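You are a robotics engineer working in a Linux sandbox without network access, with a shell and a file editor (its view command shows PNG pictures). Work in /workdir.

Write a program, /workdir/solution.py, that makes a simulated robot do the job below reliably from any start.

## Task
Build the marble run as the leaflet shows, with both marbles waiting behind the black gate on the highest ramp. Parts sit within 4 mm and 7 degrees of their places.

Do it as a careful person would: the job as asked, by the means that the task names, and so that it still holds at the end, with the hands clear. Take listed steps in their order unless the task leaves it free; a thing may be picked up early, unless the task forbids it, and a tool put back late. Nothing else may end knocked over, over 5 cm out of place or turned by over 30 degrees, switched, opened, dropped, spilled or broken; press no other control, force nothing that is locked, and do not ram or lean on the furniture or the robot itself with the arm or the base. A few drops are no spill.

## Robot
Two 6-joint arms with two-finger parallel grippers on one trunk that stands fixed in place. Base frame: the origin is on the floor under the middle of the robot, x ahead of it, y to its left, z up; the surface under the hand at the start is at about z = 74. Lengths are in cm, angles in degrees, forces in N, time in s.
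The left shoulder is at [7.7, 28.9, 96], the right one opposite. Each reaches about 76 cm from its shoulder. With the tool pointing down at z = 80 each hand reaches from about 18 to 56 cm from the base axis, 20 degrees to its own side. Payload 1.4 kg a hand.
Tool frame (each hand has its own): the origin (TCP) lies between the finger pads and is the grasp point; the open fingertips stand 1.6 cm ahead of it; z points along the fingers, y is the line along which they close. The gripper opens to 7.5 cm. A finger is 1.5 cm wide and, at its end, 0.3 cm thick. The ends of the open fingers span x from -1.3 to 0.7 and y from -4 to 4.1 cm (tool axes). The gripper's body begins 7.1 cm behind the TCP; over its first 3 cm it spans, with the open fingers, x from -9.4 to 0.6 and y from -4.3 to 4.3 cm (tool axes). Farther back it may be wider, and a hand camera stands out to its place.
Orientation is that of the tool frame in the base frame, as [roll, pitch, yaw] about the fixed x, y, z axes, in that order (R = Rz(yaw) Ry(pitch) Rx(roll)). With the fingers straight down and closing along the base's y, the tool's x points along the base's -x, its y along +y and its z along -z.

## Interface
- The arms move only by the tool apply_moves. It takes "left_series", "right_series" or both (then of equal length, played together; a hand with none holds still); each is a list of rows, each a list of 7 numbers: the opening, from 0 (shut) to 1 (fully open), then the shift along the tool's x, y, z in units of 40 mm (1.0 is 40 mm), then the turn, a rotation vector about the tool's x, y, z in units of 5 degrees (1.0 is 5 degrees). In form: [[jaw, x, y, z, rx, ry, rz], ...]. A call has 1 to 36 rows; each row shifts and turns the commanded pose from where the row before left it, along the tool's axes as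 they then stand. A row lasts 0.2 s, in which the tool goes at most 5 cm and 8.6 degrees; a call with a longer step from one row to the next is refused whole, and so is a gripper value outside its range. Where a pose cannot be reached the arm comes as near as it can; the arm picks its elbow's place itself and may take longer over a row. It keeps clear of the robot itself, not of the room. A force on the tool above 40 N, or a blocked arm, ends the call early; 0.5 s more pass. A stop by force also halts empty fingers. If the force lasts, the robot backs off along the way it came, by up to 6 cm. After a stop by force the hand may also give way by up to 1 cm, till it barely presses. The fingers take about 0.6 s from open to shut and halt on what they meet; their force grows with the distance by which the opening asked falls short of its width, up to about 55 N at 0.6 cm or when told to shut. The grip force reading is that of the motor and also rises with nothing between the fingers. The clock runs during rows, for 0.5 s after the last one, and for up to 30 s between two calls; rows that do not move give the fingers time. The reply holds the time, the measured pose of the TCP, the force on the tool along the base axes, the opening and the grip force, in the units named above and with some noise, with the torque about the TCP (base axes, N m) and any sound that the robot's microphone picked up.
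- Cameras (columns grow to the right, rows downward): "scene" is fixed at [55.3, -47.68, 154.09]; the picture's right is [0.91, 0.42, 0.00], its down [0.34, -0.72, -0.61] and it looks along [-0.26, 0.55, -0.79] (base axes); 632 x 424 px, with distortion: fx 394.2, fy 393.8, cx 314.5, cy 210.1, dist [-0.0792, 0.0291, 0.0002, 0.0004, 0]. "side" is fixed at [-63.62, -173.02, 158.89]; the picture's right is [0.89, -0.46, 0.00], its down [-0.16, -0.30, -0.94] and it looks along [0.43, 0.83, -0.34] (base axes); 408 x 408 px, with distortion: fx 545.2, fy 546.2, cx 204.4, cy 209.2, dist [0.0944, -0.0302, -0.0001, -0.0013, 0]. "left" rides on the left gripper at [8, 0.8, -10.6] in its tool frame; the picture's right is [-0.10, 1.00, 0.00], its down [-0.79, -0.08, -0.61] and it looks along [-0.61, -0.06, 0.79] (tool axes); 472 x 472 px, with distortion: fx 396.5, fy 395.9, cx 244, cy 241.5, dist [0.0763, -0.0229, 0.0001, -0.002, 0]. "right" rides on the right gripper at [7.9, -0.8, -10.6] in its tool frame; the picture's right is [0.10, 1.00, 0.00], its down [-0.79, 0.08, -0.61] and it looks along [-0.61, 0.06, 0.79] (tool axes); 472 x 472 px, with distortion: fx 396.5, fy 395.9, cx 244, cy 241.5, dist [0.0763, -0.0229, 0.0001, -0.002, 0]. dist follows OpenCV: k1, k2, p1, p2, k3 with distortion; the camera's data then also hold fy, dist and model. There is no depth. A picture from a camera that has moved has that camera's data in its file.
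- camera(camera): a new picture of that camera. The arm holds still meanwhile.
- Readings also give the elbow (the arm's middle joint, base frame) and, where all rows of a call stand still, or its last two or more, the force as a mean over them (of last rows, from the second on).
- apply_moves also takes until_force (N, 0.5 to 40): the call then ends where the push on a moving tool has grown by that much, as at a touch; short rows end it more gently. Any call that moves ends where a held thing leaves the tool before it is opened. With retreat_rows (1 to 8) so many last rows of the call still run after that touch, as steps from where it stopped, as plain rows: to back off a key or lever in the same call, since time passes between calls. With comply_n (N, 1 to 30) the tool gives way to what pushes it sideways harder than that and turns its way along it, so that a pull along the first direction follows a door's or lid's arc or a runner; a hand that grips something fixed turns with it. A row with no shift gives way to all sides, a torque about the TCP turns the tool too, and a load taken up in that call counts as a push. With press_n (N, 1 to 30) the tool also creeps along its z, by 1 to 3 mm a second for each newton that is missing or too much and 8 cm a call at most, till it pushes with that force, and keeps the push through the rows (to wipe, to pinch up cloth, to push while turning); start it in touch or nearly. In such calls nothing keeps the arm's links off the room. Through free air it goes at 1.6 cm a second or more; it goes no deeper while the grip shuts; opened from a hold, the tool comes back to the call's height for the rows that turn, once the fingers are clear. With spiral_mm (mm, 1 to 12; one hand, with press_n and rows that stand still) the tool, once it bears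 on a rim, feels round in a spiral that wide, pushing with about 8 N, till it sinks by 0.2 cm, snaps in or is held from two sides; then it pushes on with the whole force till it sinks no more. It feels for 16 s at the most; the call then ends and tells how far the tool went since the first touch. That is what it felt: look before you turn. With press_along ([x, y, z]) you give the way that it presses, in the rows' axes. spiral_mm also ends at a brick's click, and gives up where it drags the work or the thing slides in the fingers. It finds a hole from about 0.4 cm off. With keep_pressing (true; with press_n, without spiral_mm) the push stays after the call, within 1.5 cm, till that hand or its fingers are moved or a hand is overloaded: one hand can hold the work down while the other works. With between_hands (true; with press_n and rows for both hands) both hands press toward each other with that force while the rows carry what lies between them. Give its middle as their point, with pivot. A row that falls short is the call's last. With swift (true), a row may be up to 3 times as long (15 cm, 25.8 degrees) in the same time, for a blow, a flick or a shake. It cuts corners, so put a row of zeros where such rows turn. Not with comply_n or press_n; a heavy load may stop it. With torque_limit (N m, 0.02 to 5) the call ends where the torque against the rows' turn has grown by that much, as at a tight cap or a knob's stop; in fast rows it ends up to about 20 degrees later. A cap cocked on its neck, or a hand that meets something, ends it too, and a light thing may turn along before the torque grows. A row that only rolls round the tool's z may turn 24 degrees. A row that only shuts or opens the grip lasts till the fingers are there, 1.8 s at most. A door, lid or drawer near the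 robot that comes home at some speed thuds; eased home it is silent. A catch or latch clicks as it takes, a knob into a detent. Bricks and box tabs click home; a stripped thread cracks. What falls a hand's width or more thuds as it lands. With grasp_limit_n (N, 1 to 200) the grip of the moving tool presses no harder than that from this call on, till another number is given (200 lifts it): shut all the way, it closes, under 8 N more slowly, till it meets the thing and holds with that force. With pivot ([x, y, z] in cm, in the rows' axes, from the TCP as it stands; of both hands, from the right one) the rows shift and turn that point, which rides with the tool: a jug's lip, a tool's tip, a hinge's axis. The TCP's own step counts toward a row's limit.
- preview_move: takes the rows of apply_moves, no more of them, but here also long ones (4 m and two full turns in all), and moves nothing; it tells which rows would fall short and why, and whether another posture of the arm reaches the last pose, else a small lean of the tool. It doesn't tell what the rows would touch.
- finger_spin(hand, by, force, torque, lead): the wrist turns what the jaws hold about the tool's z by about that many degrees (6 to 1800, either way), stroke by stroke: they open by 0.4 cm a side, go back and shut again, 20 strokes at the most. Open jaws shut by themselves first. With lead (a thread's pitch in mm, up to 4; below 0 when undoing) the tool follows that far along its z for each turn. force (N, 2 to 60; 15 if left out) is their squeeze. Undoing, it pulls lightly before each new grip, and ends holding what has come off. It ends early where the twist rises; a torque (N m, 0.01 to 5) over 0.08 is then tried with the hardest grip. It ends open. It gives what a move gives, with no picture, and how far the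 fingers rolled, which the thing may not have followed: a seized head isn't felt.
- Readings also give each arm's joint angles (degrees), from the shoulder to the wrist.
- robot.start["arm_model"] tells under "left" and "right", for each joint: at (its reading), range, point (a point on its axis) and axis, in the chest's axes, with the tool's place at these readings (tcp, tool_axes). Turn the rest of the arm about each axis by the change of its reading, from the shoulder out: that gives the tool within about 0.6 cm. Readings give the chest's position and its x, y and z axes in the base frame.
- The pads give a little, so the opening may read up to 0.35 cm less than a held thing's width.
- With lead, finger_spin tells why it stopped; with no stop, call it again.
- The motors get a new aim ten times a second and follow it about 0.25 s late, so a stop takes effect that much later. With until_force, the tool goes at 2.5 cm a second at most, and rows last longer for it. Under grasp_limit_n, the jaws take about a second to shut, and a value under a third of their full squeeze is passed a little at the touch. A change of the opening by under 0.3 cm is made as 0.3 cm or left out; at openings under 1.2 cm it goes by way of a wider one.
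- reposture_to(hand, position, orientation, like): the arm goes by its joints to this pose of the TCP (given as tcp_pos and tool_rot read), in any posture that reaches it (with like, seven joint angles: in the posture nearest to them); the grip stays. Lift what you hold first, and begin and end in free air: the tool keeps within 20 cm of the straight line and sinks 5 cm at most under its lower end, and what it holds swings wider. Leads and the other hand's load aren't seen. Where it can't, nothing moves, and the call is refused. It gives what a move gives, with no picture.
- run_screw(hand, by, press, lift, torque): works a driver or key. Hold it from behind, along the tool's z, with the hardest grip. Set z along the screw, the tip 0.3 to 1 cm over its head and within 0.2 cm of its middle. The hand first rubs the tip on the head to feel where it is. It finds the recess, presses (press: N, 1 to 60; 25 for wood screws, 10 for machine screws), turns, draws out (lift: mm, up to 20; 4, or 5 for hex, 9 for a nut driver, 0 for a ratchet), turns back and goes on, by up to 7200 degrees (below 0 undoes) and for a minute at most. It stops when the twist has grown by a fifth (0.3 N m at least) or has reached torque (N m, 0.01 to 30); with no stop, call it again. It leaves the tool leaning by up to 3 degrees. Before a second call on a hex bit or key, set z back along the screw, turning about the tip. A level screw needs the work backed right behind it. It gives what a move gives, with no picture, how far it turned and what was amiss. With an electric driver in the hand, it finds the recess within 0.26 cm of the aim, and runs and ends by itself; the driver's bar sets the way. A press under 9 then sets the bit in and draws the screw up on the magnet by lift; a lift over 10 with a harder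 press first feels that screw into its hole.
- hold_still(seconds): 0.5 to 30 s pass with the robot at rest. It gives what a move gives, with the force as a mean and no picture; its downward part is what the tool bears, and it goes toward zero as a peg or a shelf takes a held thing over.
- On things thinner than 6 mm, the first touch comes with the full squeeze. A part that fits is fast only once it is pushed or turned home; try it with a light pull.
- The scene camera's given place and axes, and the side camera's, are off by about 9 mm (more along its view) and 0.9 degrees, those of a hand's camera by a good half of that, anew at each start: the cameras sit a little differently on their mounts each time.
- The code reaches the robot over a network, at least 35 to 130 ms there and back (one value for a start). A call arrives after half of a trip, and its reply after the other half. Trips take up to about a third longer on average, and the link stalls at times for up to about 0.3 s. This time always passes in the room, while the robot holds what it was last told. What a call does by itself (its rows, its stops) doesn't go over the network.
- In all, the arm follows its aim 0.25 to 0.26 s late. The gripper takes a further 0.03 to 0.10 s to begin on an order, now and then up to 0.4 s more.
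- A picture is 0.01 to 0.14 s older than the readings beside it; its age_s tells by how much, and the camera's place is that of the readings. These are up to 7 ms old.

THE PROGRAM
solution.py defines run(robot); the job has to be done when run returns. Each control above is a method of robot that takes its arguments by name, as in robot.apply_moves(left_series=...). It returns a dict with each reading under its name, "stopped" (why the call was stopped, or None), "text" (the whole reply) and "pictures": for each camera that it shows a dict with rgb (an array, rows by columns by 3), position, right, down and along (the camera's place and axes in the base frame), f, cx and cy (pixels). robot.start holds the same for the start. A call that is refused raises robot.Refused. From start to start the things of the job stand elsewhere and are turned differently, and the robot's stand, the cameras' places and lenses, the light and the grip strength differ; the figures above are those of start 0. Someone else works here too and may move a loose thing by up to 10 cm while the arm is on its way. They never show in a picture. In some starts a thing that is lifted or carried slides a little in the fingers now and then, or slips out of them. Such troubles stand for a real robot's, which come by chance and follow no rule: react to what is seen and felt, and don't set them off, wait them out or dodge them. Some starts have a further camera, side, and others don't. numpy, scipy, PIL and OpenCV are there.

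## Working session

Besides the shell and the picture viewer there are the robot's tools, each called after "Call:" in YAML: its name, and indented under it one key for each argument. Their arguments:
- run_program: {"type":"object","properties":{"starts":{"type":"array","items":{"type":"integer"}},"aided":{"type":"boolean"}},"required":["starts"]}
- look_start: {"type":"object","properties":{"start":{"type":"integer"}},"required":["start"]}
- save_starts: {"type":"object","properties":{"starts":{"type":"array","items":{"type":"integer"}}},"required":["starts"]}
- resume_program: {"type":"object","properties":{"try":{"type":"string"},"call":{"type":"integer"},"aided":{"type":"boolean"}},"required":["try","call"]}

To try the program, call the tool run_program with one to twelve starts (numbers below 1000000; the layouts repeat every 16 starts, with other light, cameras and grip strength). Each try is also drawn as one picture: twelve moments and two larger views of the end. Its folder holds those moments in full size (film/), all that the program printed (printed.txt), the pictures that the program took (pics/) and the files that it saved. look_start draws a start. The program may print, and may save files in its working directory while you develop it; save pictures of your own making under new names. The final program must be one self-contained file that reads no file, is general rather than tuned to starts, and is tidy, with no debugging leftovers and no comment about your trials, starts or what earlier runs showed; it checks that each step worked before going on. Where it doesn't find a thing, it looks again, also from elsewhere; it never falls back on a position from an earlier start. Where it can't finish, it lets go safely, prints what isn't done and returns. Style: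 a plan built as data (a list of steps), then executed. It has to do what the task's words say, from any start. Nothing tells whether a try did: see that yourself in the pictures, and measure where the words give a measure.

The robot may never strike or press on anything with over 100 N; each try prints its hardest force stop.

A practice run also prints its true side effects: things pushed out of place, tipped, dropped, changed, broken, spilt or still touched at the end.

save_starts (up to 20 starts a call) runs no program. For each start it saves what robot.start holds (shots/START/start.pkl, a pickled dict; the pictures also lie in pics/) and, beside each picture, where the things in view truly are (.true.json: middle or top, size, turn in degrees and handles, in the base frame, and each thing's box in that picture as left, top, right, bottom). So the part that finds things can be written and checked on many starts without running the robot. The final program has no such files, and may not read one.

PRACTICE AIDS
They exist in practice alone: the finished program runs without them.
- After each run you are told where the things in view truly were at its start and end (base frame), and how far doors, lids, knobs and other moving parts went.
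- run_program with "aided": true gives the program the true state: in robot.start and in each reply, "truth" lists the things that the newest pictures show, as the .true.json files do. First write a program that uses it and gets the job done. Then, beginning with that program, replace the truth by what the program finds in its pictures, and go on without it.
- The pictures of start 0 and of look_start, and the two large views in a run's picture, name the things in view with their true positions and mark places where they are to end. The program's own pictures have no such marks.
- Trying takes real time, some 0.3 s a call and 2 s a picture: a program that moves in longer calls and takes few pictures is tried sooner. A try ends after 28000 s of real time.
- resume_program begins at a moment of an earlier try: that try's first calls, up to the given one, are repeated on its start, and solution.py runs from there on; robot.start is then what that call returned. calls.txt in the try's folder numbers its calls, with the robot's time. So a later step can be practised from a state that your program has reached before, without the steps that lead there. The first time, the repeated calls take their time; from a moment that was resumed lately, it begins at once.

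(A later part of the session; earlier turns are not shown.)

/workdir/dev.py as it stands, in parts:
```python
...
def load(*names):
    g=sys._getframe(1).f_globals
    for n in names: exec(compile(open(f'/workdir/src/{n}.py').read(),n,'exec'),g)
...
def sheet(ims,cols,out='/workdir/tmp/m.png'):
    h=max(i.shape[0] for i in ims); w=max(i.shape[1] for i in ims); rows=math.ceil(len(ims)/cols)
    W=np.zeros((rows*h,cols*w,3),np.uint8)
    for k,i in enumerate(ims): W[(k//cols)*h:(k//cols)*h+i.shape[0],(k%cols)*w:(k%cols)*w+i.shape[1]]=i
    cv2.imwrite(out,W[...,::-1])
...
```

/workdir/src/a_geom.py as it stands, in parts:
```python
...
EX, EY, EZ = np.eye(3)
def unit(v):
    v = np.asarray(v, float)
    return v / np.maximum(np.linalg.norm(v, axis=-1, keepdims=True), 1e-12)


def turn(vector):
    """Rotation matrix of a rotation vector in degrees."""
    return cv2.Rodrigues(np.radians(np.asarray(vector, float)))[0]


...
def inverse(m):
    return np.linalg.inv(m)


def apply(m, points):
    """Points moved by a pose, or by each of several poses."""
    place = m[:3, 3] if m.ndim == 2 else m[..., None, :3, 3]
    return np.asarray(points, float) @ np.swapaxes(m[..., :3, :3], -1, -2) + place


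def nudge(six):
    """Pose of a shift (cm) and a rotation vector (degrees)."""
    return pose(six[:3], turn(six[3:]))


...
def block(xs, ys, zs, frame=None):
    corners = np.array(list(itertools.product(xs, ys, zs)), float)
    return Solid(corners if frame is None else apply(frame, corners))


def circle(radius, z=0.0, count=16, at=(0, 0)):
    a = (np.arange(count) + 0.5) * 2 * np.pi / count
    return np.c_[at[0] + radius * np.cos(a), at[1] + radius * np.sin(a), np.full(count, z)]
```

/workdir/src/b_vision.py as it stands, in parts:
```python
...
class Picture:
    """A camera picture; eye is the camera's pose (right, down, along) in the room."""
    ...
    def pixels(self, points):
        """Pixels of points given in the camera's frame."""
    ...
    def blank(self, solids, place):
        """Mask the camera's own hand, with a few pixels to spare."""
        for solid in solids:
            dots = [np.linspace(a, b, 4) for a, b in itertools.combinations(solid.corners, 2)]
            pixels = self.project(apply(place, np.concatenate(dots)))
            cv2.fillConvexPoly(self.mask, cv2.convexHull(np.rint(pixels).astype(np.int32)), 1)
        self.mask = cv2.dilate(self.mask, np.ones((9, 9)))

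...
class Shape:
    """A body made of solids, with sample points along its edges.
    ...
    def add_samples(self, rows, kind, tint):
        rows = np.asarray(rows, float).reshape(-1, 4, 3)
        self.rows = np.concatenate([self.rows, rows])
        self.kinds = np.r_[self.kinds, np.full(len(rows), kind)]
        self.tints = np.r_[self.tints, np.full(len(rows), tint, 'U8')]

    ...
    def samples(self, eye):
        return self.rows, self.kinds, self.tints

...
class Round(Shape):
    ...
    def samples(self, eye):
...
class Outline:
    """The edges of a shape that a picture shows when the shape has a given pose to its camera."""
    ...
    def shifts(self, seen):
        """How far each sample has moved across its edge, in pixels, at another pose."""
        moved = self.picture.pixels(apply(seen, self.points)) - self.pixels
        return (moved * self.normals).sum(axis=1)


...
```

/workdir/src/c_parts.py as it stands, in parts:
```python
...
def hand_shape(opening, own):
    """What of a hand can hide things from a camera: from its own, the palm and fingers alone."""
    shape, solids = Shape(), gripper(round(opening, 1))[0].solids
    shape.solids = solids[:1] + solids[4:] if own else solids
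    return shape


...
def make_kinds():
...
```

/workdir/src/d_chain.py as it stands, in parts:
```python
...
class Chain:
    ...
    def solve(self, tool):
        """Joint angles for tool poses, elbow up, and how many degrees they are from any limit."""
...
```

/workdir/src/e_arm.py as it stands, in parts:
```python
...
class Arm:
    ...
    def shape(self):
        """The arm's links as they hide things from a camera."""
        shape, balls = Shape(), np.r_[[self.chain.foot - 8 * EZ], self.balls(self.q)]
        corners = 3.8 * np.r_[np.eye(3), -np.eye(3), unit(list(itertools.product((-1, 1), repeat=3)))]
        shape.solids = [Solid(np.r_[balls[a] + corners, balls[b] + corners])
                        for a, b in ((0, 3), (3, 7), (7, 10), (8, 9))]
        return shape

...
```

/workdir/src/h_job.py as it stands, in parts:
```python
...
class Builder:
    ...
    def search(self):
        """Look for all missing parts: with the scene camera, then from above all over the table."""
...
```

```bash
cd /workdir; cat src/h_job.py; cat devtail.py extra.py view.py
```

```text
# ---------------------------------------------------------------- the leaflet as data

# seat: the part's pose on what it rests on; depth: how far it goes into or over that;
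# foot: the point of the part that enters first; play: how well that has to be aimed;
# let_go: where it is released, from its seat, if it is to roll there by itself.
Step = collections.namedtuple('Step', 'label part on seat depth foot play let_go', defaults=[None])


def post_and_ramp(colour):
    post, half = colour + ' post', POSTS[colour] / 2
    return [Step(post, post, 'base', SOCKETS[colour] @ flat(0, 0, half - SOCKET_DEPTH),
                 SOCKET_DEPTH, (0, 0, -half), 0.05),
            Step('ramp on the ' + post, 'ramp', post, flat(0, 0, half - COLLAR_DEPTH),
                 COLLAR_DEPTH, (0, 0, 0), 0.05)]


def marble_step(label, x):
    seat, start = (apply(TROUGH, (along, 0, FLOOR + MARBLE + 0.01)) for along in (x, -2.0))
    return Step(label, 'marble', TOP_RAMP, pose(seat), 0, (0, 0, 0), 0.15, start - seat + 1.4 * EZ)


FLOOR, TOP_RAMP = 0.31, 'ramp on the red post'
PLAN = [Step('cup', 'cup', 'base', flat(*RING, 0), 0.3, (0, 0, 0), 0.04),
        *post_and_ramp('blue'), *post_and_ramp('green'), *post_and_ramp('yellow'), *post_and_ramp('red'),
        Step('gate', 'gate', TOP_RAMP, pose(apply(TROUGH, (SLOT, 0, FLOOR))), 1.27, (0, 0, 0), 0.025),
        marble_step('first marble', SLOT - 0.2 - MARBLE),
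        marble_step('second marble', SLOT - 0.2 - 3 * MARBLE)]


# ---------------------------------------------------------------- doing the job

MOUNT_SPREAD = (0.3, 0.3, 0.5, 0.3, 0.3, 0.3)
HOVER = 0.45                # how far above its mouth a part is lined up


class Builder:
    def __init__(self, robot):
        self.world = World(robot)
        self.planner = Planner(self.world)
        eye = Picture(robot.start['pictures']['scene']).eye[:3, 3]
        self.parks = {arm: self.planner.park(arm, eye) for arm in self.world.arms}
        self.built = {}

    # -- getting about

    def travel(self, arm, goal, skip=()):
        legs = self.planner.way(arm, goal, skip)
        if legs is None:
            raise Trouble(f'no free way for the {arm.name} arm')
        for path, pace in legs:
            arm.follow(path, pace)

    def reach(self, arm, tool):
        q, room = arm.joints_for(tool)
        if room < 1:
            raise Trouble(f'the {arm.name} arm cannot reach that far')
        self.travel(arm, q)

    def park(self, arm):
        if np.abs(arm.q - self.parks[arm]).max() > 3:
            self.travel(arm, self.parks[arm])

    # -- getting to know the table

    def calibrate(self, arm):
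        """Learn the errors of an arm and of its camera's mount from pictures of the base."""
        world = self.world
        base, = world.named('base')
        given, doubt = base.pose, 3.0 if base.doubt > 0.5 else 0.01
        sights, views, visited = [], [], []
        for opening in (7.5, 5.0, 3.0, 6.5, 4.0, 7.5, 5.5, 7.0):
            qs = self.planner.viewpoints(arm, base.pose[:3, 3], (24, 29, 34), 3.0 if sights else 5.0)
            if sights:
                novelty = np.linalg.norm((qs[:, None] - visited) * (1, 1, 1, 1, 1, 0.5), axis=2).min(axis=1)
                q = qs[np.argsort(-novelty)[len(qs) // 8]]
            else:
                q = qs[np.argsort(np.abs(qs[:, 4:] - (90, 0)).sum(axis=1))[len(views)]]
            arm.opening = opening
            self.travel(arm, q)
            picture = world.look(arm)
            visited.append(arm.q)
            views.append((picture, finger_edges(arm.width), []))
            fit = world.find_base(picture, 1.0 if sights else 2.0)
            if fit:
                sights.append((arm.q, inverse(picture.eye) @ fit.poses[base], fit.cover))
                base.pose = arm.calibrate(sights, given, doubt)
                arm.calibrated = len(sights) > 1
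            if len(sights) == 5:
                break
        if len(sights) < 3:
            raise Trouble(f'the {arm.name} hand cannot make out the base')
        mount = arm.mount
        fit = Fit(views, lambda x: [inverse(mount @ nudge(x))] * len(views), MOUNT_SPREAD, 4000)
        arm.mount = mount @ nudge(fit.x)
        base.pose, base.doubt = arm.calibrate(sights, given, doubt), 0.3
        self.last_fit = fit

    def overlook(self, point, distance=34, nth=0):
        """A picture of a point from above, by the hand on its side if that can."""
        for arm in self.world.arms[::1 if point[1] < 0 else -1]:
            qs = self.planner.viewpoints(arm, point, (distance, distance + 6), 3.0)
            if len(qs):
                plain = np.abs(qs[:, 4:] - (90, 0)).sum(axis=1) + np.arange(len(qs))
                q = qs[plain.argmin()] if not nth else qs[self.planner.random.integers(len(qs))]
                self.park(self.world.other(arm))
                arm.opening = 7.5
                self.travel(arm, q)
                return self.world.look(arm)
        return None

    def survey(self):
        """Find the base, the boards and the parts, and calibrate both arms."""
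        world = self.world
        for arm in world.arms:
            arm.follow(np.array([arm.q, arm.q - np.eye(6)[1] * 12]), 3.0)
        for arm in world.arms:
            self.park(arm)
        scene = world.look()
        plain = [*FIXTURES, *(name for name in PARTS if name not in HOMES)]
        world.discover(scene, plain)
        self.calibrate(world.arms[0])
        self.built['base'], = world.things = world.named('base')
        world.realign(scene)
        world.discover(scene, plain)
        for arm, name, part in zip(world.arms, ('post board', 'ramp board'), ('gate', 'ramp')):
            if not arm.calibrated:
                self.calibrate(arm)
            board, = world.named(name)
            picture = self.overlook(board.centre + 3 * EZ)
            world.things.remove(board)
            world.discover(picture, [name])
            world.review(picture, [thing for thing in world.things if thing.name in PARTS])
            world.discover(picture, [part])
            self.park(arm)
        self.search()

    def lost(self):
        return [name for name in PARTS if self.world.missing(name)]

    def search(self):
        """Look for all missing parts: with the scene camera, then from above all over the table."""
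        world = self.world
        if not self.lost():
            return
        for arm in world.arms:
            self.park(arm)
        scene = world.look()
        for fallen in (False, True):
            for name in self.lost():
                for hint in world.hints(scene, name, fallen):
                    if world.missing(name):
                        self.examine(self.overlook(hint, 26), fallen)
        for nth, spot in itertools.product(range(2), TOUR):
            if self.lost():
                self.examine(self.overlook(np.array([*spot, BOARD]), 34, nth), True)

    def examine(self, picture, fallen):
        if picture:
            self.world.review(picture, [thing for thing in self.world.things if thing.name in PARTS])
            self.world.discover(picture, self.lost())
            if fallen:
                self.world.discover(picture, self.lost(), True)

    # -- close looks

    def sight_build(self, picture, focus=None):
        """Bring the pose of the base and all on it up to date, as this hand sees it from here."""
        world, base = self.world, self.built['base']
        group = [base, *world.carried(base)]
        centre = pose((picture.arm.pose[:3, 3] + base.centre) / 2)
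        for reach in (0.2, 1.0):
            freedoms = [Freedom(group, centre, reach * np.array([1, 1, 1, 1.5, 1.5, 2]))]
            if focus and focus is not base:
                freedoms.append(Freedom([focus], pose(focus.centre), (0.06, 0.06, 0.04, 0.4, 0.4, 2)))
            fit = world.refit(picture, *freedoms)
            if fit.match > 0.42:
                base.pose = fit.poses[base]
                if focus:
                    focus.pose = fit.poses[focus]
                return fit
        raise Trouble('the base is not where it was')

    def sight_held(self, picture, thing):
        """Bring a held part's pose up to date; it may have slid or turned between the pads."""
        arm = thing.carrier
        for reach in (0.2, 0.8):
            spread = (reach, 0.05, reach, 0.7, 12 * reach, 0.7)
            freedoms = [Freedom([thing], arm.pose @ pose((0, 0, 0.6)), spread)]
            if picture.arm is not arm:
                freedoms = [Freedom([thing], pose(thing.centre), [2.5 * reach] * 3 + [8 * reach] * 3)]
            fit = self.world.refit(picture, *freedoms)
            if fit.match > GOOD_MATCH[thing.name] * (1 if reach < 0.5 else 0.7):
                thing.pose = fit.poses[thing]
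                return fit
        if fit.count > 20:
            raise Trouble(f'the {thing.name} is not seen in the hand')
        return fit

    def sight_loose(self, picture, thing):
        """Bring a part that is to be taken, and its neighbours, up to date."""
        world = self.world
        if not any(world.confirm(picture, thing, reach) for reach in (max(0.4, thing.doubt), 1.6)):
            world.forget(thing)
            world.discover(picture, [thing.name])
            raise Trouble(f'the {thing.name} is not where it was')

    # -- handling

    def approach(self, hold, thing, sight):
        """Bring the open hand round a part, looking twice on the way, and shut it."""
        arm, grasp = hold.arm, hold.grasp
        thing.pose = thing.pose @ hold.turn
        arm.opening = grasp.opening
        away = backed if thing.carrier else withdrawn
        self.reach(arm, away(thing.pose @ grasp.tool, LOOK_BACK))
        for back in (3.0, 0.0):
            picture, expected = self.world.look(arm), thing.centre
            sight(picture, thing)
            if back:
                near = [t for t in self.world.things if t is not thing and np.linalg.norm(t.centre - expected) < 14]
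                self.world.review(picture, near)
            path = arm.line(away(thing.pose @ grasp.tool, back))
            if (np.linalg.norm(thing.centre - expected) > 2
                    or self.world.clearance(arm, path, grasp.opening, [thing]).min() < 0.05):
                raise Trouble(f'the way to the {thing.name} is not as planned')
            arm.follow(path, 0.9 if back else 0.6)
        arm.trim(thing.pose @ grasp.tool, (0, 0, 0.6), 0.1, 2.0, tries=4)
        arm.grip(0, thing.kind.force)
        if abs(arm.width + 0.1 - grasp.width) > 0.35:
            arm.grip(grasp.opening)
            arm.slide(away(arm.pose, LOOK_BACK))
            raise Trouble(f'the {thing.name} was not gripped as meant')
        thing.pass_to(arm)
        thing.local = nudge(six_of(thing.local @ grasp.tool) * (1, 0, 1, 0, 1, 0)) @ inverse(grasp.tool)
        arm.grasp = grasp

    def take(self, hold, thing):
        arm = hold.arm
        self.park(self.world.other(arm))
        self.approach(hold, thing, self.sight_loose)
        arm.slide(raised(arm.pose, LIFT), 0.6)
        self.sight_held(self.world.look(arm), thing)

    def hand_over(self, hold, thing, offer):
        giver = thing.carrier
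        self.park(hold.arm)
        self.travel(giver, offer)
        self.sight_held(self.world.look(giver), thing)
        self.approach(hold, thing, self.sight_held)
        giver.grip(giver.grasp.opening)
        giver.slide(backed(giver.pose, LOOK_BACK), 0.9)
        self.park(giver)
        self.sight_held(self.world.look(hold.arm), thing)

    def seat(self, step):
        """Where a step's part is let go, in the room."""
        place = self.built[step.on].pose @ step.seat
        return place if step.let_go is None else place @ pose(step.let_go)

    def put(self, hold, thing, step):
        arm, world, support = hold.arm, self.world, self.built[step.on]
        thing.pose = thing.pose @ inverse(hold.turn)

        def goal(height):
            return raised(self.seat(step), height) @ inverse(thing.local)

        def height():
            return apply(thing.pose, step.foot)[2] - apply(self.seat(step), step.foot)[2]

        def sight():
            picture = world.look(arm)
            self.sight_held(picture, thing)
            self.sight_build(picture, support)

        self.park(world.other(arm))
        self.reach(arm, goal(step.depth + 3))
        sight()
        if step.depth:
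            self.enter(arm, thing, step, goal, height, sight)
            arm.slide(goal(-0.5), 0.4, free=False)
            self.pressed(arm, thing, step, height())
            arm.send([arm.q + SAG] * 2)
        else:
            arm.slide(goal(0), 0.6)
            sight()
            arm.trim(goal(0), apply(thing.local, step.foot), step.play, 3.0, tries=5)
        arm.grip(arm.grasp.opening)
        thing.pass_to(None)
        arm.slide(withdrawn(arm.pose, LOOK_BACK), 0.7)
        self.check(world.look(arm), thing, step)

    def pressed(self, arm, thing, step, height):
        pass

    def enter(self, arm, thing, step, goal, height, sight):
        """Line a part up just over its mouth and let it in; try again if it lands on the rim."""
        for attempt in range(7):
            foot = apply(thing.local, step.foot)
            q, _ = arm.joints_for(goal(step.depth))
            q[1] += HOVER / arm.chain.slopes(q, apply(goal(step.depth), foot))[2, 1]
            arm.slide(arm.tool(q), 0.6)
            for _ in range(3):
                sight()
                foot = apply(thing.local, step.foot)
                off = np.linalg.norm(arm.miss(goal(step.depth), foot, True)[0][:2])
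                arm.trim(goal(step.depth), foot, step.play, 0.8, sinking=True)
                if off < 0.15:
                    break
            arm.sink(foot, height() - step.depth + 0.55)
            self.pressed(arm, thing, step, height())
            if height() < step.depth - 0.2:
                return
        raise Trouble(f'the {thing.name} does not go in')

    def check(self, picture, thing, step):
        """Look whether a part that was let go sits where the leaflet shows it."""
        self.sight_build(picture)
        thing.pose = seat = self.built[step.on].pose @ step.seat
        fit = self.world.refit(picture, Freedom([thing], pose(thing.centre), (0.15, 0.15, 0.2, 1, 1, 3)))
        thing.pose = fit.poses[thing]
        self.checked(step, fit, six_of(inverse(seat) @ thing.pose))
        thing.pass_to(self.built['base'])
        self.built[step.label] = thing

    def checked(self, step, fit, off):
        pass

    def work(self, step):
        """One action toward a step of the plan."""
        world = self.world
        things = [thing for thing in world.named(step.part) if thing not in self.built.values()]
        held = [thing for thing in things if thing.carrier]
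        if not held:
            self.search()
            things = [thing for thing in world.named(step.part) if thing not in self.built.values()]
        routes = ((thing, self.planner.route(thing, self.seat(step), step.depth + 3))
                  for thing in held or sorted(things, key=lambda thing: -abs(thing.centre[1])))
        thing, actions = next(((thing, actions) for thing, actions in routes if actions), (None, None))
        if not actions:
            raise Trouble(f'no way to bring a {step.part} to its place')
        verb, hold, offer = actions[0]
        if verb == 'take':
            self.take(hold, thing)
        elif verb == 'pass':
            self.hand_over(hold, thing, offer)
        else:
            self.put(hold, thing, step)


def run(robot):
    builder = Builder(robot)
    builder.survey()
    for step in PLAN:
        while step.label not in builder.built:
            builder.work(step)
    for arm in builder.world.arms:
        builder.park(arm)


# ======================= dev wrapper (not in the final program)
import pickle, time, traceback
np.set_printoptions(precision=2, suppress=True, linewidth=200)
DEV = dict(fits=[], calls=0, pics=0, truth=[], log=[], t=0)
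def note(*a):
    DEV['log'].append(f"[{DEV['calls']}c {DEV['pics']}p {time.process_time():.0f}s] " + ' '.join(str(x) for x in a))
class Spy:
    def __init__(s, robot): s._r = robot; s.start = robot.start; s.Refused = robot.Refused
    def __getattr__(s, n):
        f = getattr(s._r, n)
        def g(**k):
            r = f(**k); DEV['calls'] += 1; DEV['t'] = r.get('t', DEV['t'])
            if n == 'camera': DEV['pics'] += 1; DEV['data'] = r['pictures'][k['camera']]
            else: DEV['reply'] = r
            if r.get('truth'): DEV['truth'] = r['truth']
            if r.get('stopped'): note('STOP', n, r['text'][:400])
            return r
        return g
def spy(cls, name, after=None, before=None):
    f = getattr(cls, name)
    def g(self, *a, **k):
        if before: before(self, *a, **k)
        r = f(self, *a, **k)
        if after: after(self, r, *a, **k)
        return r
    setattr(cls, name, g)
def _look(w, p, arm=None):
    p.n = DEV['pics']; DEV['world'] = w
    d = dict(DEV['data']); d['rgb'] = cv2.imencode('.png', np.asarray(d['rgb']), [cv2.IMWRITE_PNG_COMPRESSION, 1])[1]
    DEV.setdefault('shots', {})[p.n] = dict(data=d, arm=arm and arm.name, eye=p.eye, truth=DEV['truth'], call=DEV['calls'], fits=[],
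        arms=[dict(name=a.name, q=a.q, width=a.width, pose=a.pose, mount=a.mount, errors=a.errors) for a in w.arms],
        things=[(t.name, t.pose, t.carrier and t.carrier.name, t.doubt) for t in w.things])
spy(World, 'look', _look)
def _refit(w, fit, p, *fr, **k):
    if hasattr(p, 'n'):
        DEV['shots'][p.n]['fits'].append(dict(names=[t.name for t in fit.poses], starts=[t.pose for t in fit.poses], poses=list(fit.poses.values()), known=[t in w.things for t in fit.poses],
            match=fit.match, count=fit.count, share=fit.share, x=fit.x, sd=np.sqrt(np.diag(fit.cover)), spread=fit.spread,
            px=np.concatenate([o.pixels for o in fit.outlines]).astype(np.float32), hits=np.concatenate(getattr(fit, 'hits', [[]])).astype(np.float16)))
spy(World, 'refit', _refit)
spy(Arm, 'calibrate', lambda a, r, s, b, d: note('calib', a.name, len(s), a.misfit, r[:2, 3], *( [a.errors] if len(s) >= 5 else [])))
spy(Builder, 'calibrate', lambda b, r, a: note('mount', b.last_fit.x, b.last_fit.match, b.last_fit.count))
spy(Arm, 'resync', None, lambda a: note('resync', a.name))
spy(World, 'forget', None, lambda w, t: note('forget', t.name, t.centre))
exec(EXTRA)
_run = run
def run(robot):
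    try:
        _run(Spy(robot))
    except Exception:
        note(traceback.format_exc()); print(traceback.format_exc()[-700:])
    w = DEV.get('world')
    if w: DEV['end'] = [(t.name, t.pose, t.carrier and t.carrier.name, t.doubt) for t in w.things]
    note('end, robot time', DEV['t']); print(DEV['log'][-1])
    open('log.txt', 'w').write('\n'.join(DEV['log']) + '\n')
    pickle.dump({k: DEV.get(k) for k in ('shots', 'end', 'truth')}, open('dev.pkl', 'wb'))
def F(arm): return np.array(DEV['reply'][arm.name + '_wrist_force'])
def tr(name, near):
    T = [t for t in DEV['truth'] if name.split()[-1] in t['name'].split() and name.split()[0] in t['name'] and 'board' not in t['name'] and (name != 'marble' or 'glass' in t['name'])]
    return min(T, key=lambda t: np.linalg.norm(near - t['centre']), default=None)
def rel(thing):
    b = tr('base', thing.centre); t = tr(thing.name, thing.centre)
    if not b or not t: return 'no truth'
    B = flat(*b['centre'][:2], 77, b['yaw']); mine = DEV['world'].named('base')[0].pose
    return f"true on base {apply(inverse(B), t['centre'])} yaw {wrap(t['yaw'] - b['yaw']):.0f} tilt {t['tilt']} mine {apply(inverse(mine), thing.centre)} base {b['centre'][:2]} {b['yaw']}"
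spy(Builder, 'work', None, lambda b, s: note('WORK', s.label))
spy(Planner, 'route', lambda p, r, t, *a: note('route', t.name, t.centre, r and [(v, h.arm.name, round(h.cost, 1), h.grasp.tool[:3, 3].round(1).tolist(), h.grasp.tool[:3, 2].round(1).tolist()) for v, h, o in r]))
spy(Builder, 'pressed', lambda b, r, arm, t, s, h: note('  height %.2f' % h, 'F', F(arm), 'band', arm.aim - arm.q))
spy(Builder, 'checked', lambda b, r, s, f, off: note('  CHECK', s.label, '%.2f/%d' % (f.match, f.count), off, rel(list(f.poses)[0])))
spy(Builder, 'sight_build', lambda b, f, *a: note('  build %.2f/%d' % (f.match, f.count), f.x, 'sd', np.sqrt(np.diag(f.cover))[:3]))
spy(Builder, 'sight_held', lambda b, f, p, t: note('  held %.2f/%d' % (f.match, f.count), f.x, 'sd', np.sqrt(np.diag(f.cover))[[0, 2, 4]]))
spy(Builder, 'sight_loose', lambda b, f, p, t: note('  loose', t.name, t.centre, '%.2f/%d' % (DEV['shots'][p.n]['fits'][-1]['match'], DEV['shots'][p.n]['fits'][-1]['count']), DEV['shots'][p.n]['fits'][-1]['x']))
def _t0(a, g, p, n, s, sinking=False, **k): DEV['c0'] = DEV['calls']; DEV['m0'] = a.miss(g, p, sinking)[0]
spy(Arm, 'trim', lambda a, r, g, p, n, s, sinking=False, **k: note('  trim', r, DEV['calls'] - DEV['c0'], DEV['m0'], '->', a.miss(g, p, sinking)[0]), _t0)
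spy(Arm, 'grip', lambda a, r, o, *f: note('  grip', o, a.width))
spy(Arm, 'follow', lambda a, r, p, *x, **k: np.abs(a.q - p[-1]).max() > 0.6 and note('  follow', a.name, a.q - p[-1]))
"""view.py RUN cols scale n[:fitindex,..|all|none][@x0,y0,x1,y1] ...   (hand pics rotated 180; crop after rotation)"""
from dev import *
run=sorted(glob.glob(f'/workdir/runs/{sys.argv[1]}*'))[0]; D=pickle.load(open(run+'/dev.pkl','rb')); k=float(sys.argv[3]); ims=[]
for a in sys.argv[4:]:
    a,_,crop=a.partition('@'); n,_,sel=a.partition(':'); S=D['shots'][int(n)]
    im=cv2.imdecode(S['data']['rgb'],1); im=np.clip(255*(im/255)**0.8,0,255).astype(np.uint8); im=cv2.resize(im,None,fx=k,fy=k,interpolation=cv2.INTER_CUBIC); F=S['fits']
    if sel=='none': F=[]
    elif sel and sel!='all': F=[F[int(i)] for i in sel.split(',')]
    elif not sel:
        best={}
        for f in F:
            if all(f['known']): best[(tuple(f['names']),tuple(np.round(f['poses'][0][:2,3]/4)))]=f
            elif any(t[0]==f['names'][0] and np.linalg.norm(t[1][:3,3]-f['poses'][0][:3,3])<1e-6 for t in (D['shots'].get(int(n)+1) or {'things':D['end']})['things']): best[id(f)]=f
        F=list(best.values())
    for f in F:
        for u,h in zip(f['px'],f['hits'] if len(f['hits'])==len(f['px']) else np.zeros(len(f['px']))):
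            x,y=np.rint((u+.5)*k-.5).astype(int); im[y:y+1+(k>2),x:x+1+(k>2)]=(0,255,0) if h>.4 else (255,0,255)
    if S['arm']: im=im[::-1,::-1]
    if crop: x0,y0,x1,y1=(int(int(v)*k) for v in crop.split(',')); im=im[y0:y1,x0:x1]
    im=np.ascontiguousarray(im); cv2.putText(im,f"{n} {S['arm']}",(3,14),0,0.5,(255,255,0),1); ims.append(im)
    print(n,S['arm'],*[f"{'+'.join(x[:5] for x in f['names'])} {f['match']:.2f}/{f['count']}" for f in F][:14],sep='; ')
sheet(ims,int(sys.argv[2]))
```

```bash
cd /workdir; python3 view.py 012 2 1.5 17:all 18:all; cat dev.py | head -60
```

```text
17; right; cup 0.64/142; base 0.46/228
18; right; cup 0.65/142; base 0.41/187; base 0.41/187
import collections, functools, heapq, itertools, math, pickle, json, glob, time, sys, os
import cv2, numpy as np
from scipy.spatial import ConvexHull
from scipy.spatial.transform import Rotation
from scipy import ndimage, optimize
np.set_printoptions(linewidth=200,suppress=True,precision=2)
def load(*names):
    g=sys._getframe(1).f_globals
    for n in names: exec(compile(open(f'/workdir/src/{n}.py').read(),n,'exec'),g)
def truth(s):
    out={}
    for f in glob.glob(f'/workdir/shots/{s}/pics/*.true.json'):
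        for t in json.load(open(f))['things']: out[(t['name'],tuple(t['centre']))]=t
    return list(out.values())
def start(s): return pickle.load(open(f'/workdir/shots/{s}/start.pkl','rb'))
def sheet(ims,cols,out='/workdir/tmp/m.png'):
    h=max(i.shape[0] for i in ims); w=max(i.shape[1] for i in ims); rows=math.ceil(len(ims)/cols)
    W=np.zeros((rows*h,cols*w,3),np.uint8)
    for k,i in enumerate(ims): W[(k//cols)*h:(k//cols)*h+i.shape[0],(k%cols)*w:(k%cols)*w+i.shape[1]]=i
    cv2.imwrite(out,W[...,::-1])
def draw(fit,k=2,crop=None,which=None,pad=25):
    pics=[]
    for p,_,_ in fit.views:
        if not any(p is q for q in pics): pics.append(p)
    out=[]
    for p in pics:
        im=cv2.resize(np.clip(p.rgb,0,255).astype(np.uint8),None,fx=k,fy=k,interpolation=cv2.INTER_CUBIC)
        allpx=[]
        for i,o in enumerate(fit.outlines):
            if o.picture is not p: continue
            hits=fit.hits[i] if hasattr(fit,'hits') and len(fit.hits[i])==len(o) else np.zeros(len(o))
            for u,h in zip(o.pixels,hits):
                c=(0,255,0) if h>0.4 else (255,0,255)
                x,y=np.rint((u+0.5)*k-0.5).astype(int); im[y:y+1+(k>2),x:x+1+(k>2)]=c
            allpx+=list(o.pixels)
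        if crop and allpx:
            a=np.maximum(np.min(allpx,0)-pad,0).astype(int)*k; b=(np.max(allpx,0)+pad).astype(int)*k
            im=im[a[1]:b[1],a[0]:b[0]]
        if p.size[0]==472: im=im[::-1,::-1]
        out.append(np.ascontiguousarray(im))
    return out
def scatter(series,xr,yr,title='',size=(400,300),step=(1,0.5)):
    W,H=size; im=np.full((H,W,3),255,np.uint8); f=lambda x,y:(int((x-xr[0])/(xr[1]-xr[0])*W),int(H-(y-yr[0])/(yr[1]-yr[0])*H))
    for x in np.arange(math.ceil(xr[0]/step[0])*step[0],xr[1],step[0]): cv2.line(im,f(x,yr[0]),f(x,yr[1]),(0,0,0) if abs(x)<1e-6 else (215,215,215))
    for y in np.arange(math.ceil(yr[0]/step[1])*step[1],yr[1],step[1]): cv2.line(im,f(xr[0],y),f(xr[1],y),(0,0,0) if abs(y)<1e-6 else (215,215,215))
    for (xs,ys),c in zip(series,[(220,0,0),(0,0,220),(255,150,0),(0,180,180),(0,150,0),(150,0,150)]):
        for x,y in zip(xs,ys): cv2.circle(im,f(x,y),2,c,-1)
    cv2.putText(im,title,(4,14),0,0.5,(0,0,0)); cv2.rectangle(im,(0,0),(W-1,H-1),(0,0,0)); return im
```

View /workdir/tmp/m.png

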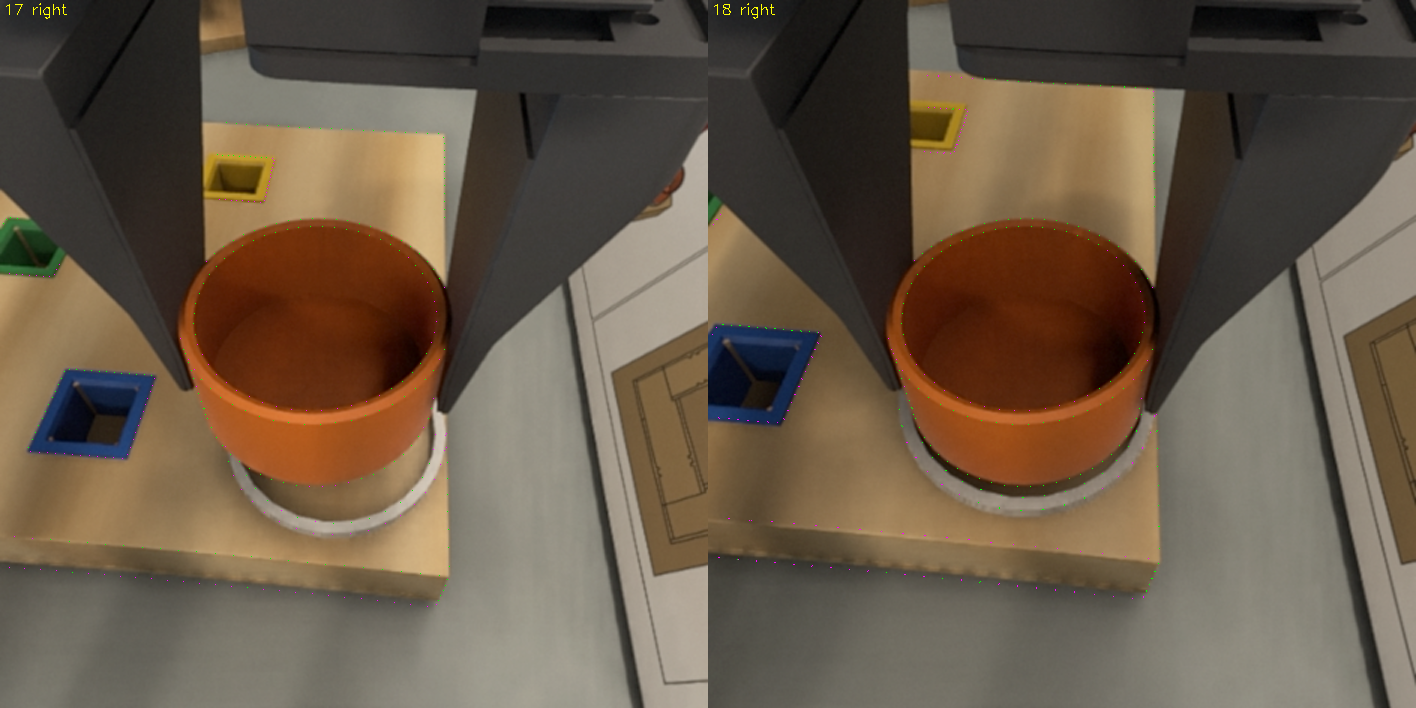

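```bash
cd /workdir; python3 view.py 012 2 3.5 17:1@0,220,200,400 17:1@140,250,320,420 18:1@0,200,200,390 18:1@120,240,320,410
```

```text
17; right; base 0.46/228
17; right; base 0.46/228
18; right; base 0.41/187
18; right; base 0.41/187
```

View /workdir/tmp/m.png

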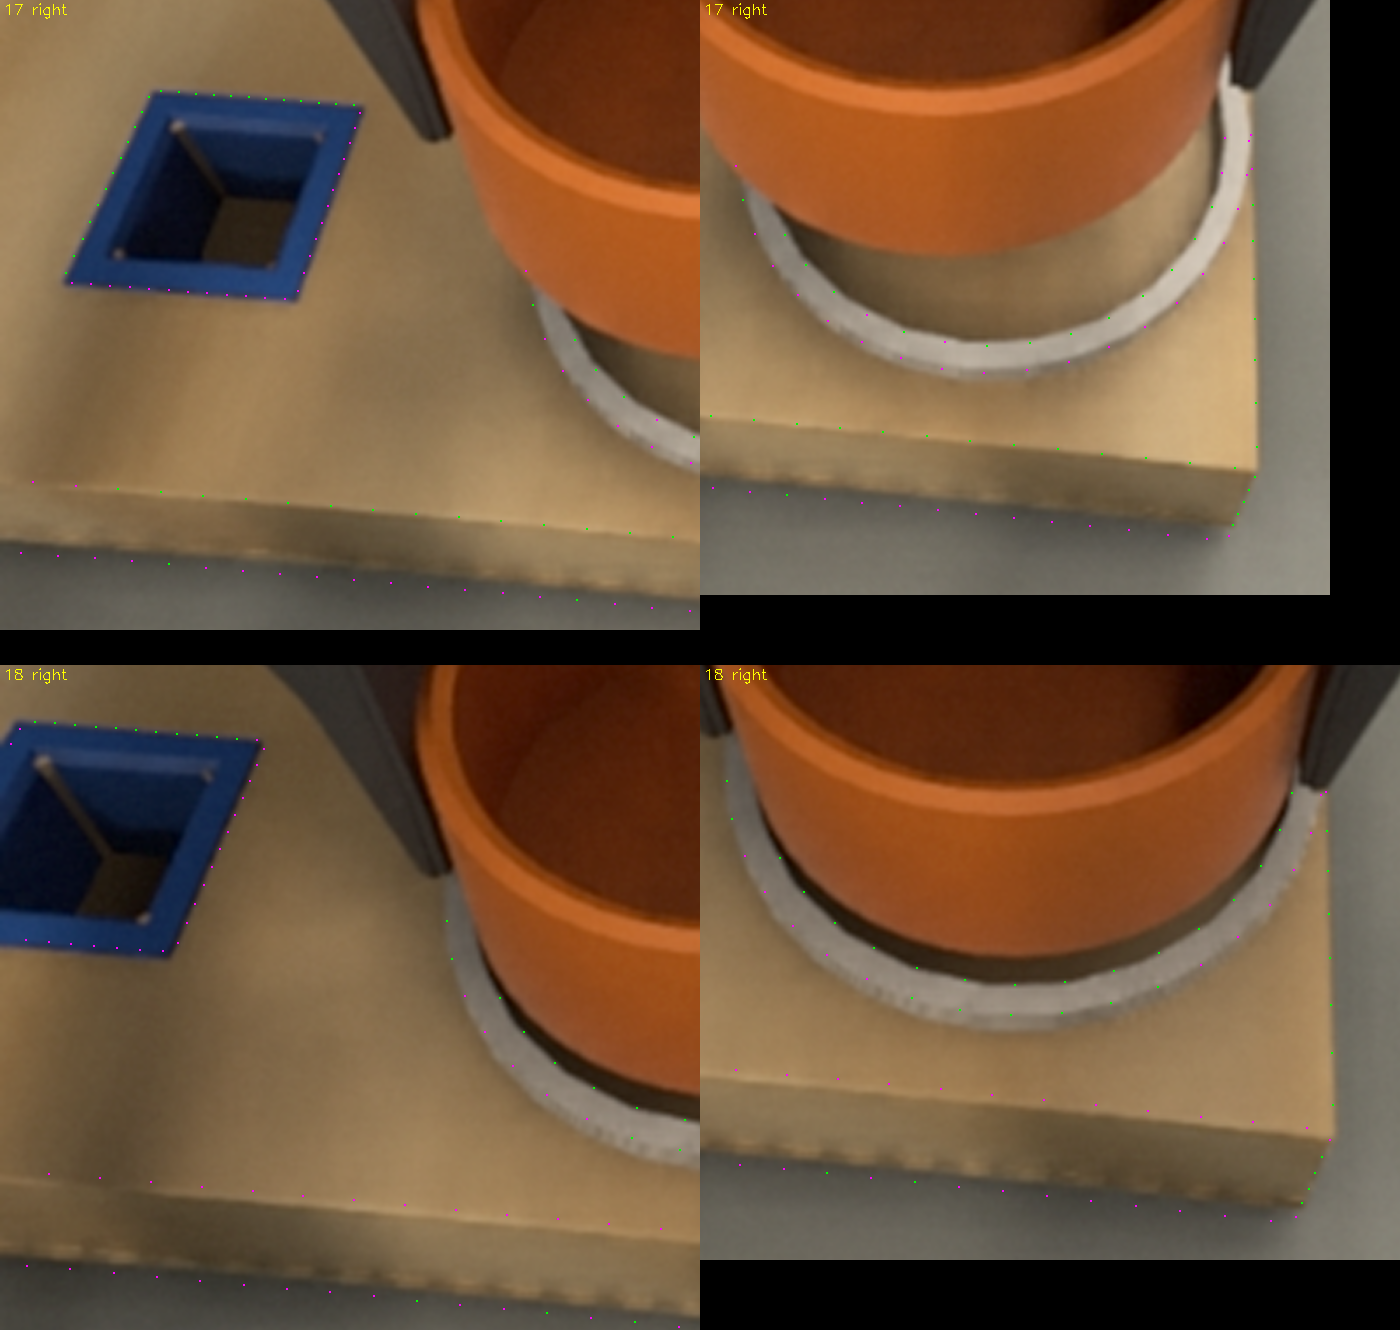

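```bash
cd /workdir; cat > ba.py <<'EOF'
"""bundle adjustment of shape parameters over dev.pkl pictures"""
from dev import *
load('a_geom','b_vision','c_parts','d_chain')
from scipy.spatial import cKDTree
def shots(run):
    return pickle.load(open(sorted(glob.glob(f'/workdir/runs/{run}*'))[0]+'/dev.pkl','rb'))['shots']
def picture(S):
    d=dict(S['data']); d['rgb']=cv2.imdecode(d['rgb'],1); p=Picture(d); p.eye=S['eye']; p.arm=S['arm']
    for a in S['arms']:
        if a['name']==S['arm']: p.blank(hand_shape(a['width'],True).solids,a['pose'])
    p.hiders=[(hand_shape(a['width'],a['name']==S['arm']),a['pose']) for a in S['arms']]
    return p
def views_of(run,name,kinds,least=0.35,which=None):
    out=[]
    for n,S in shots(run).items():
        if not S['arm'] or (which and n not in which): continue
        F=[f for f in S['fits'] if name in f['names'] and f['match']>least and f['count']>40]
        if not F: continue
        f=max(F,key=lambda f:f['match']*f['count']); p=picture(S); T=f['poses'][f['names'].index(name)]
        C=inverse(p.eye)
        H=[(s,C@m) for s,m in p.hiders]+[(kinds[t[0]].hider,C@t[1]) for t in S['things'] if t[0] in kinds and not (t[0]==name and np.linalg.norm(t[1][:3,3]-T[:3,3])<2.5) and t[0] not in('leaflet',)]
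        out.append([p,C@T,H,n])
    return out
def bundle(make,P,views,fixed=(),rounds=(4,3,2,1.5,1.2,1,1),prior=0.3):
    names=[k for k in P if k not in fixed]; P=dict(P); P0=dict(P)
    for w in rounds:
        sh=make(**P); sh2=[make(**{**P,k:P[k]+1e-3}) for k in names]
        A=np.eye(len(names))/prior**2; b=np.array([P0[k]-P[k] for k in names])/prior**2; keep=[]; ms=[]
        for v in views:
            p,seen,H,_=v; o=Outline(p,sh,seen,H)
            if len(o)<15: keep.append(None); continue
            o.search(6); eye=inverse(seen)[:3,3]; rows=sh.samples(eye)[0][:,0]; idx=cKDTree(rows).query(o.points)[1]
            near=(o.strength*np.exp(-.5*(o.offsets/w)**2))**2; tot=near.sum(1)+1e-9; aim=(near*o.offsets).sum(1)/tot; wt=tot/(tot+.1)*o.weights
            Jp=np.array([o.shifts(seen@nudge(e*1e-3))*1e3 for e in np.eye(6)]).T
            Js=np.array([((p.pixels(apply(seen,s.samples(eye)[0][idx,0]))-o.pixels)*o.normals).sum(1)*1e3 if len(s.samples(eye)[0])==len(rows) else np.zeros(len(o)) for s in sh2]).T.reshape(len(o),-1)
            Hpp=(Jp.T*wt)@Jp+np.diag([4,4,4,.5,.5,.5]); Hps=(Jp.T*wt)@Js; bp=Jp.T@(wt*aim)
            A+=(Js.T*wt)@Js-Hps.T@np.linalg.solve(Hpp,Hps); b+=Js.T@(wt*aim)-Hps.T@np.linalg.solve(Hpp,bp); keep.append((Hpp,Hps,bp))
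            ms.append((o.strength*np.exp(-.5*o.offsets**2)).max(1).mean())
        d=np.linalg.solve(A,b)
        for k,x in zip(names,d): P[k]+=x
        for v,k in zip(views,keep):
            if k: v[1]=v[1]@nudge(np.linalg.solve(k[0],k[2]-k[1]@d))
    print('match',np.round(ms,2)); sd=np.sqrt(np.diag(np.linalg.inv(A)))
    print(', '.join(f'{k} {P[k]:.3f}±{s:.3f}' for k,s in zip(names,sd)))
    return P
def show(shape,views,k=2,cols=2,crop=None):
    ims=[]
    for i,(p,seen,H,n) in enumerate(views):
        o=Outline(p,shape,seen,H); o.search(3); h=(o.strength*np.exp(-.5*o.offsets**2)).max(1)
        im=cv2.resize(np.clip(255*(p.rgb/255)**.8,0,255).astype(np.uint8),None,fx=k,fy=k,interpolation=cv2.INTER_CUBIC)
        for u,g in zip(o.pixels,h):
            x,y=np.rint((u+.5)*k-.5).astype(int); im[y:y+1+(k>2),x:x+1+(k>2)]=(0,255,0) if g>.4 else (255,0,255)
        if crop is None:
            a=(np.maximum(o.pixels.min(0)-12,0)*k).astype(int); b=((o.pixels.max(0)+12)*k).astype(int); im=im[a[1]:b[1],a[0]:b[0]][::-1,::-1]
        else:
            x0,y0,x1,y1=(int(c*k) for c in crop[i]); im=im[::-1,::-1][y0:y1,x0:x1]
        ims.append(np.ascontiguousarray(im))
    sheet(ims,cols)
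def seg(shape,a,b,n1,n2,tint,n,kind=0):
    a,b=np.array(a,float),np.array(b,float)
    for t in (np.arange(n)+.5)/n: shape.add_samples([a+t*(b-a),unit(b-a),n1,n2],kind,tint)
def ring(shape,r,z,up,out,tint,at,n):
    for pt in circle(r,z,n,at):
        away=unit(pt-(*at,z)); shape.add_samples([pt,np.cross(EZ,away),up*EZ,out*away],0,tint)
EOF
cat > tmp/b1.py <<'EOF'
import sys; sys.path.insert(0,'/workdir')
from ba import *
K=make_kinds()
def make(hx,hy,th,rim,rz,sa,sb,ri,ro,rh,rx,ry):
    s=Shape(); s.solids=[block((-hx,hx),(-hy,hy),(-th,0))]
    for k,(a,b) in enumerate([(hx,hy),(hy,hx)]*2):
        R=turn(EZ*90*k)
        seg(s,R@(a,-b,0),R@(a,b,0),EZ,R@EX,'wood',40); seg(s,R@(a,-b,-th),R@(a,b,-th),-EZ,R@EX,'wood',40); seg(s,R@(a,b,-th),R@(a,b,0),R@EX,R@EY,'wood',6)
    for k,c in enumerate(['blue','red','yellow','green']):
        m=turn(EZ*90*k)@(sa,sb,0)
        for j in range(4):
            R=turn(EZ*90*j); seg(s,m+R@(rim,-rim,rz),m+R@(rim,rim,rz),EZ,R@EX,c,12)
    ring(s,ro,rh,1,1,'white',(rx,ry),40); ring(s,ri,rh,1,-1,'white',(rx,ry),40)
    return s
V=views_of('012','base',K)
P=bundle(make,dict(hx=10,hy=10,th=3,rim=1.5,rz=.02,sa=6,sb=-1,ri=3.02,ro=3.33,rh=.3,rx=6,ry=6.6),V,fixed=['sa'])
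show(make(**P),[V[0],V[2],V[-2],V[-1]],1.6)
EOF
python3 tmp/b1.py; grep -h -A12 '"name": "[a-z ]*base' shots/0/pics/*scene.true.json | tr -d ' \n' | head -c 400
```

```text
match [0.62 0.64 0.7  0.53 0.58 0.83 0.58 0.56 0.6  0.57 0.6  0.58]
hx 9.994±0.007, hy 9.996±0.008, th 2.261±0.016, rim 1.496±0.005, rz 0.110±0.010, sb -1.001±0.005, ri 2.990±0.006, ro 3.305±0.007, rh 0.437±0.012, rx 5.998±0.007, ry 6.605±0.010
{"time_s":0.0,"things":[{"name":"marblerunbase","centre":[41.3,-2.3,75.5],"size":[20.0,20.0,3.0],"yaw":-94.0,"tilt":0,"foot_top_z":[74.0,77.0],"box":[280,209,396,315]},{"name":"catchcup","centre":[31.9,-22.5,76.3],"size":[5.9,5.9,2.8],"yaw":-93.0,"tilt":0,"foot_top_z":[74.9,77.7],"box":[246,299,275,331]},{"name":"redpost","centre":[45.4,-22.8,83.2],"size":[2.0,2.0,16.6],"yaw":-93.0,"tilt":0,"foot_
```

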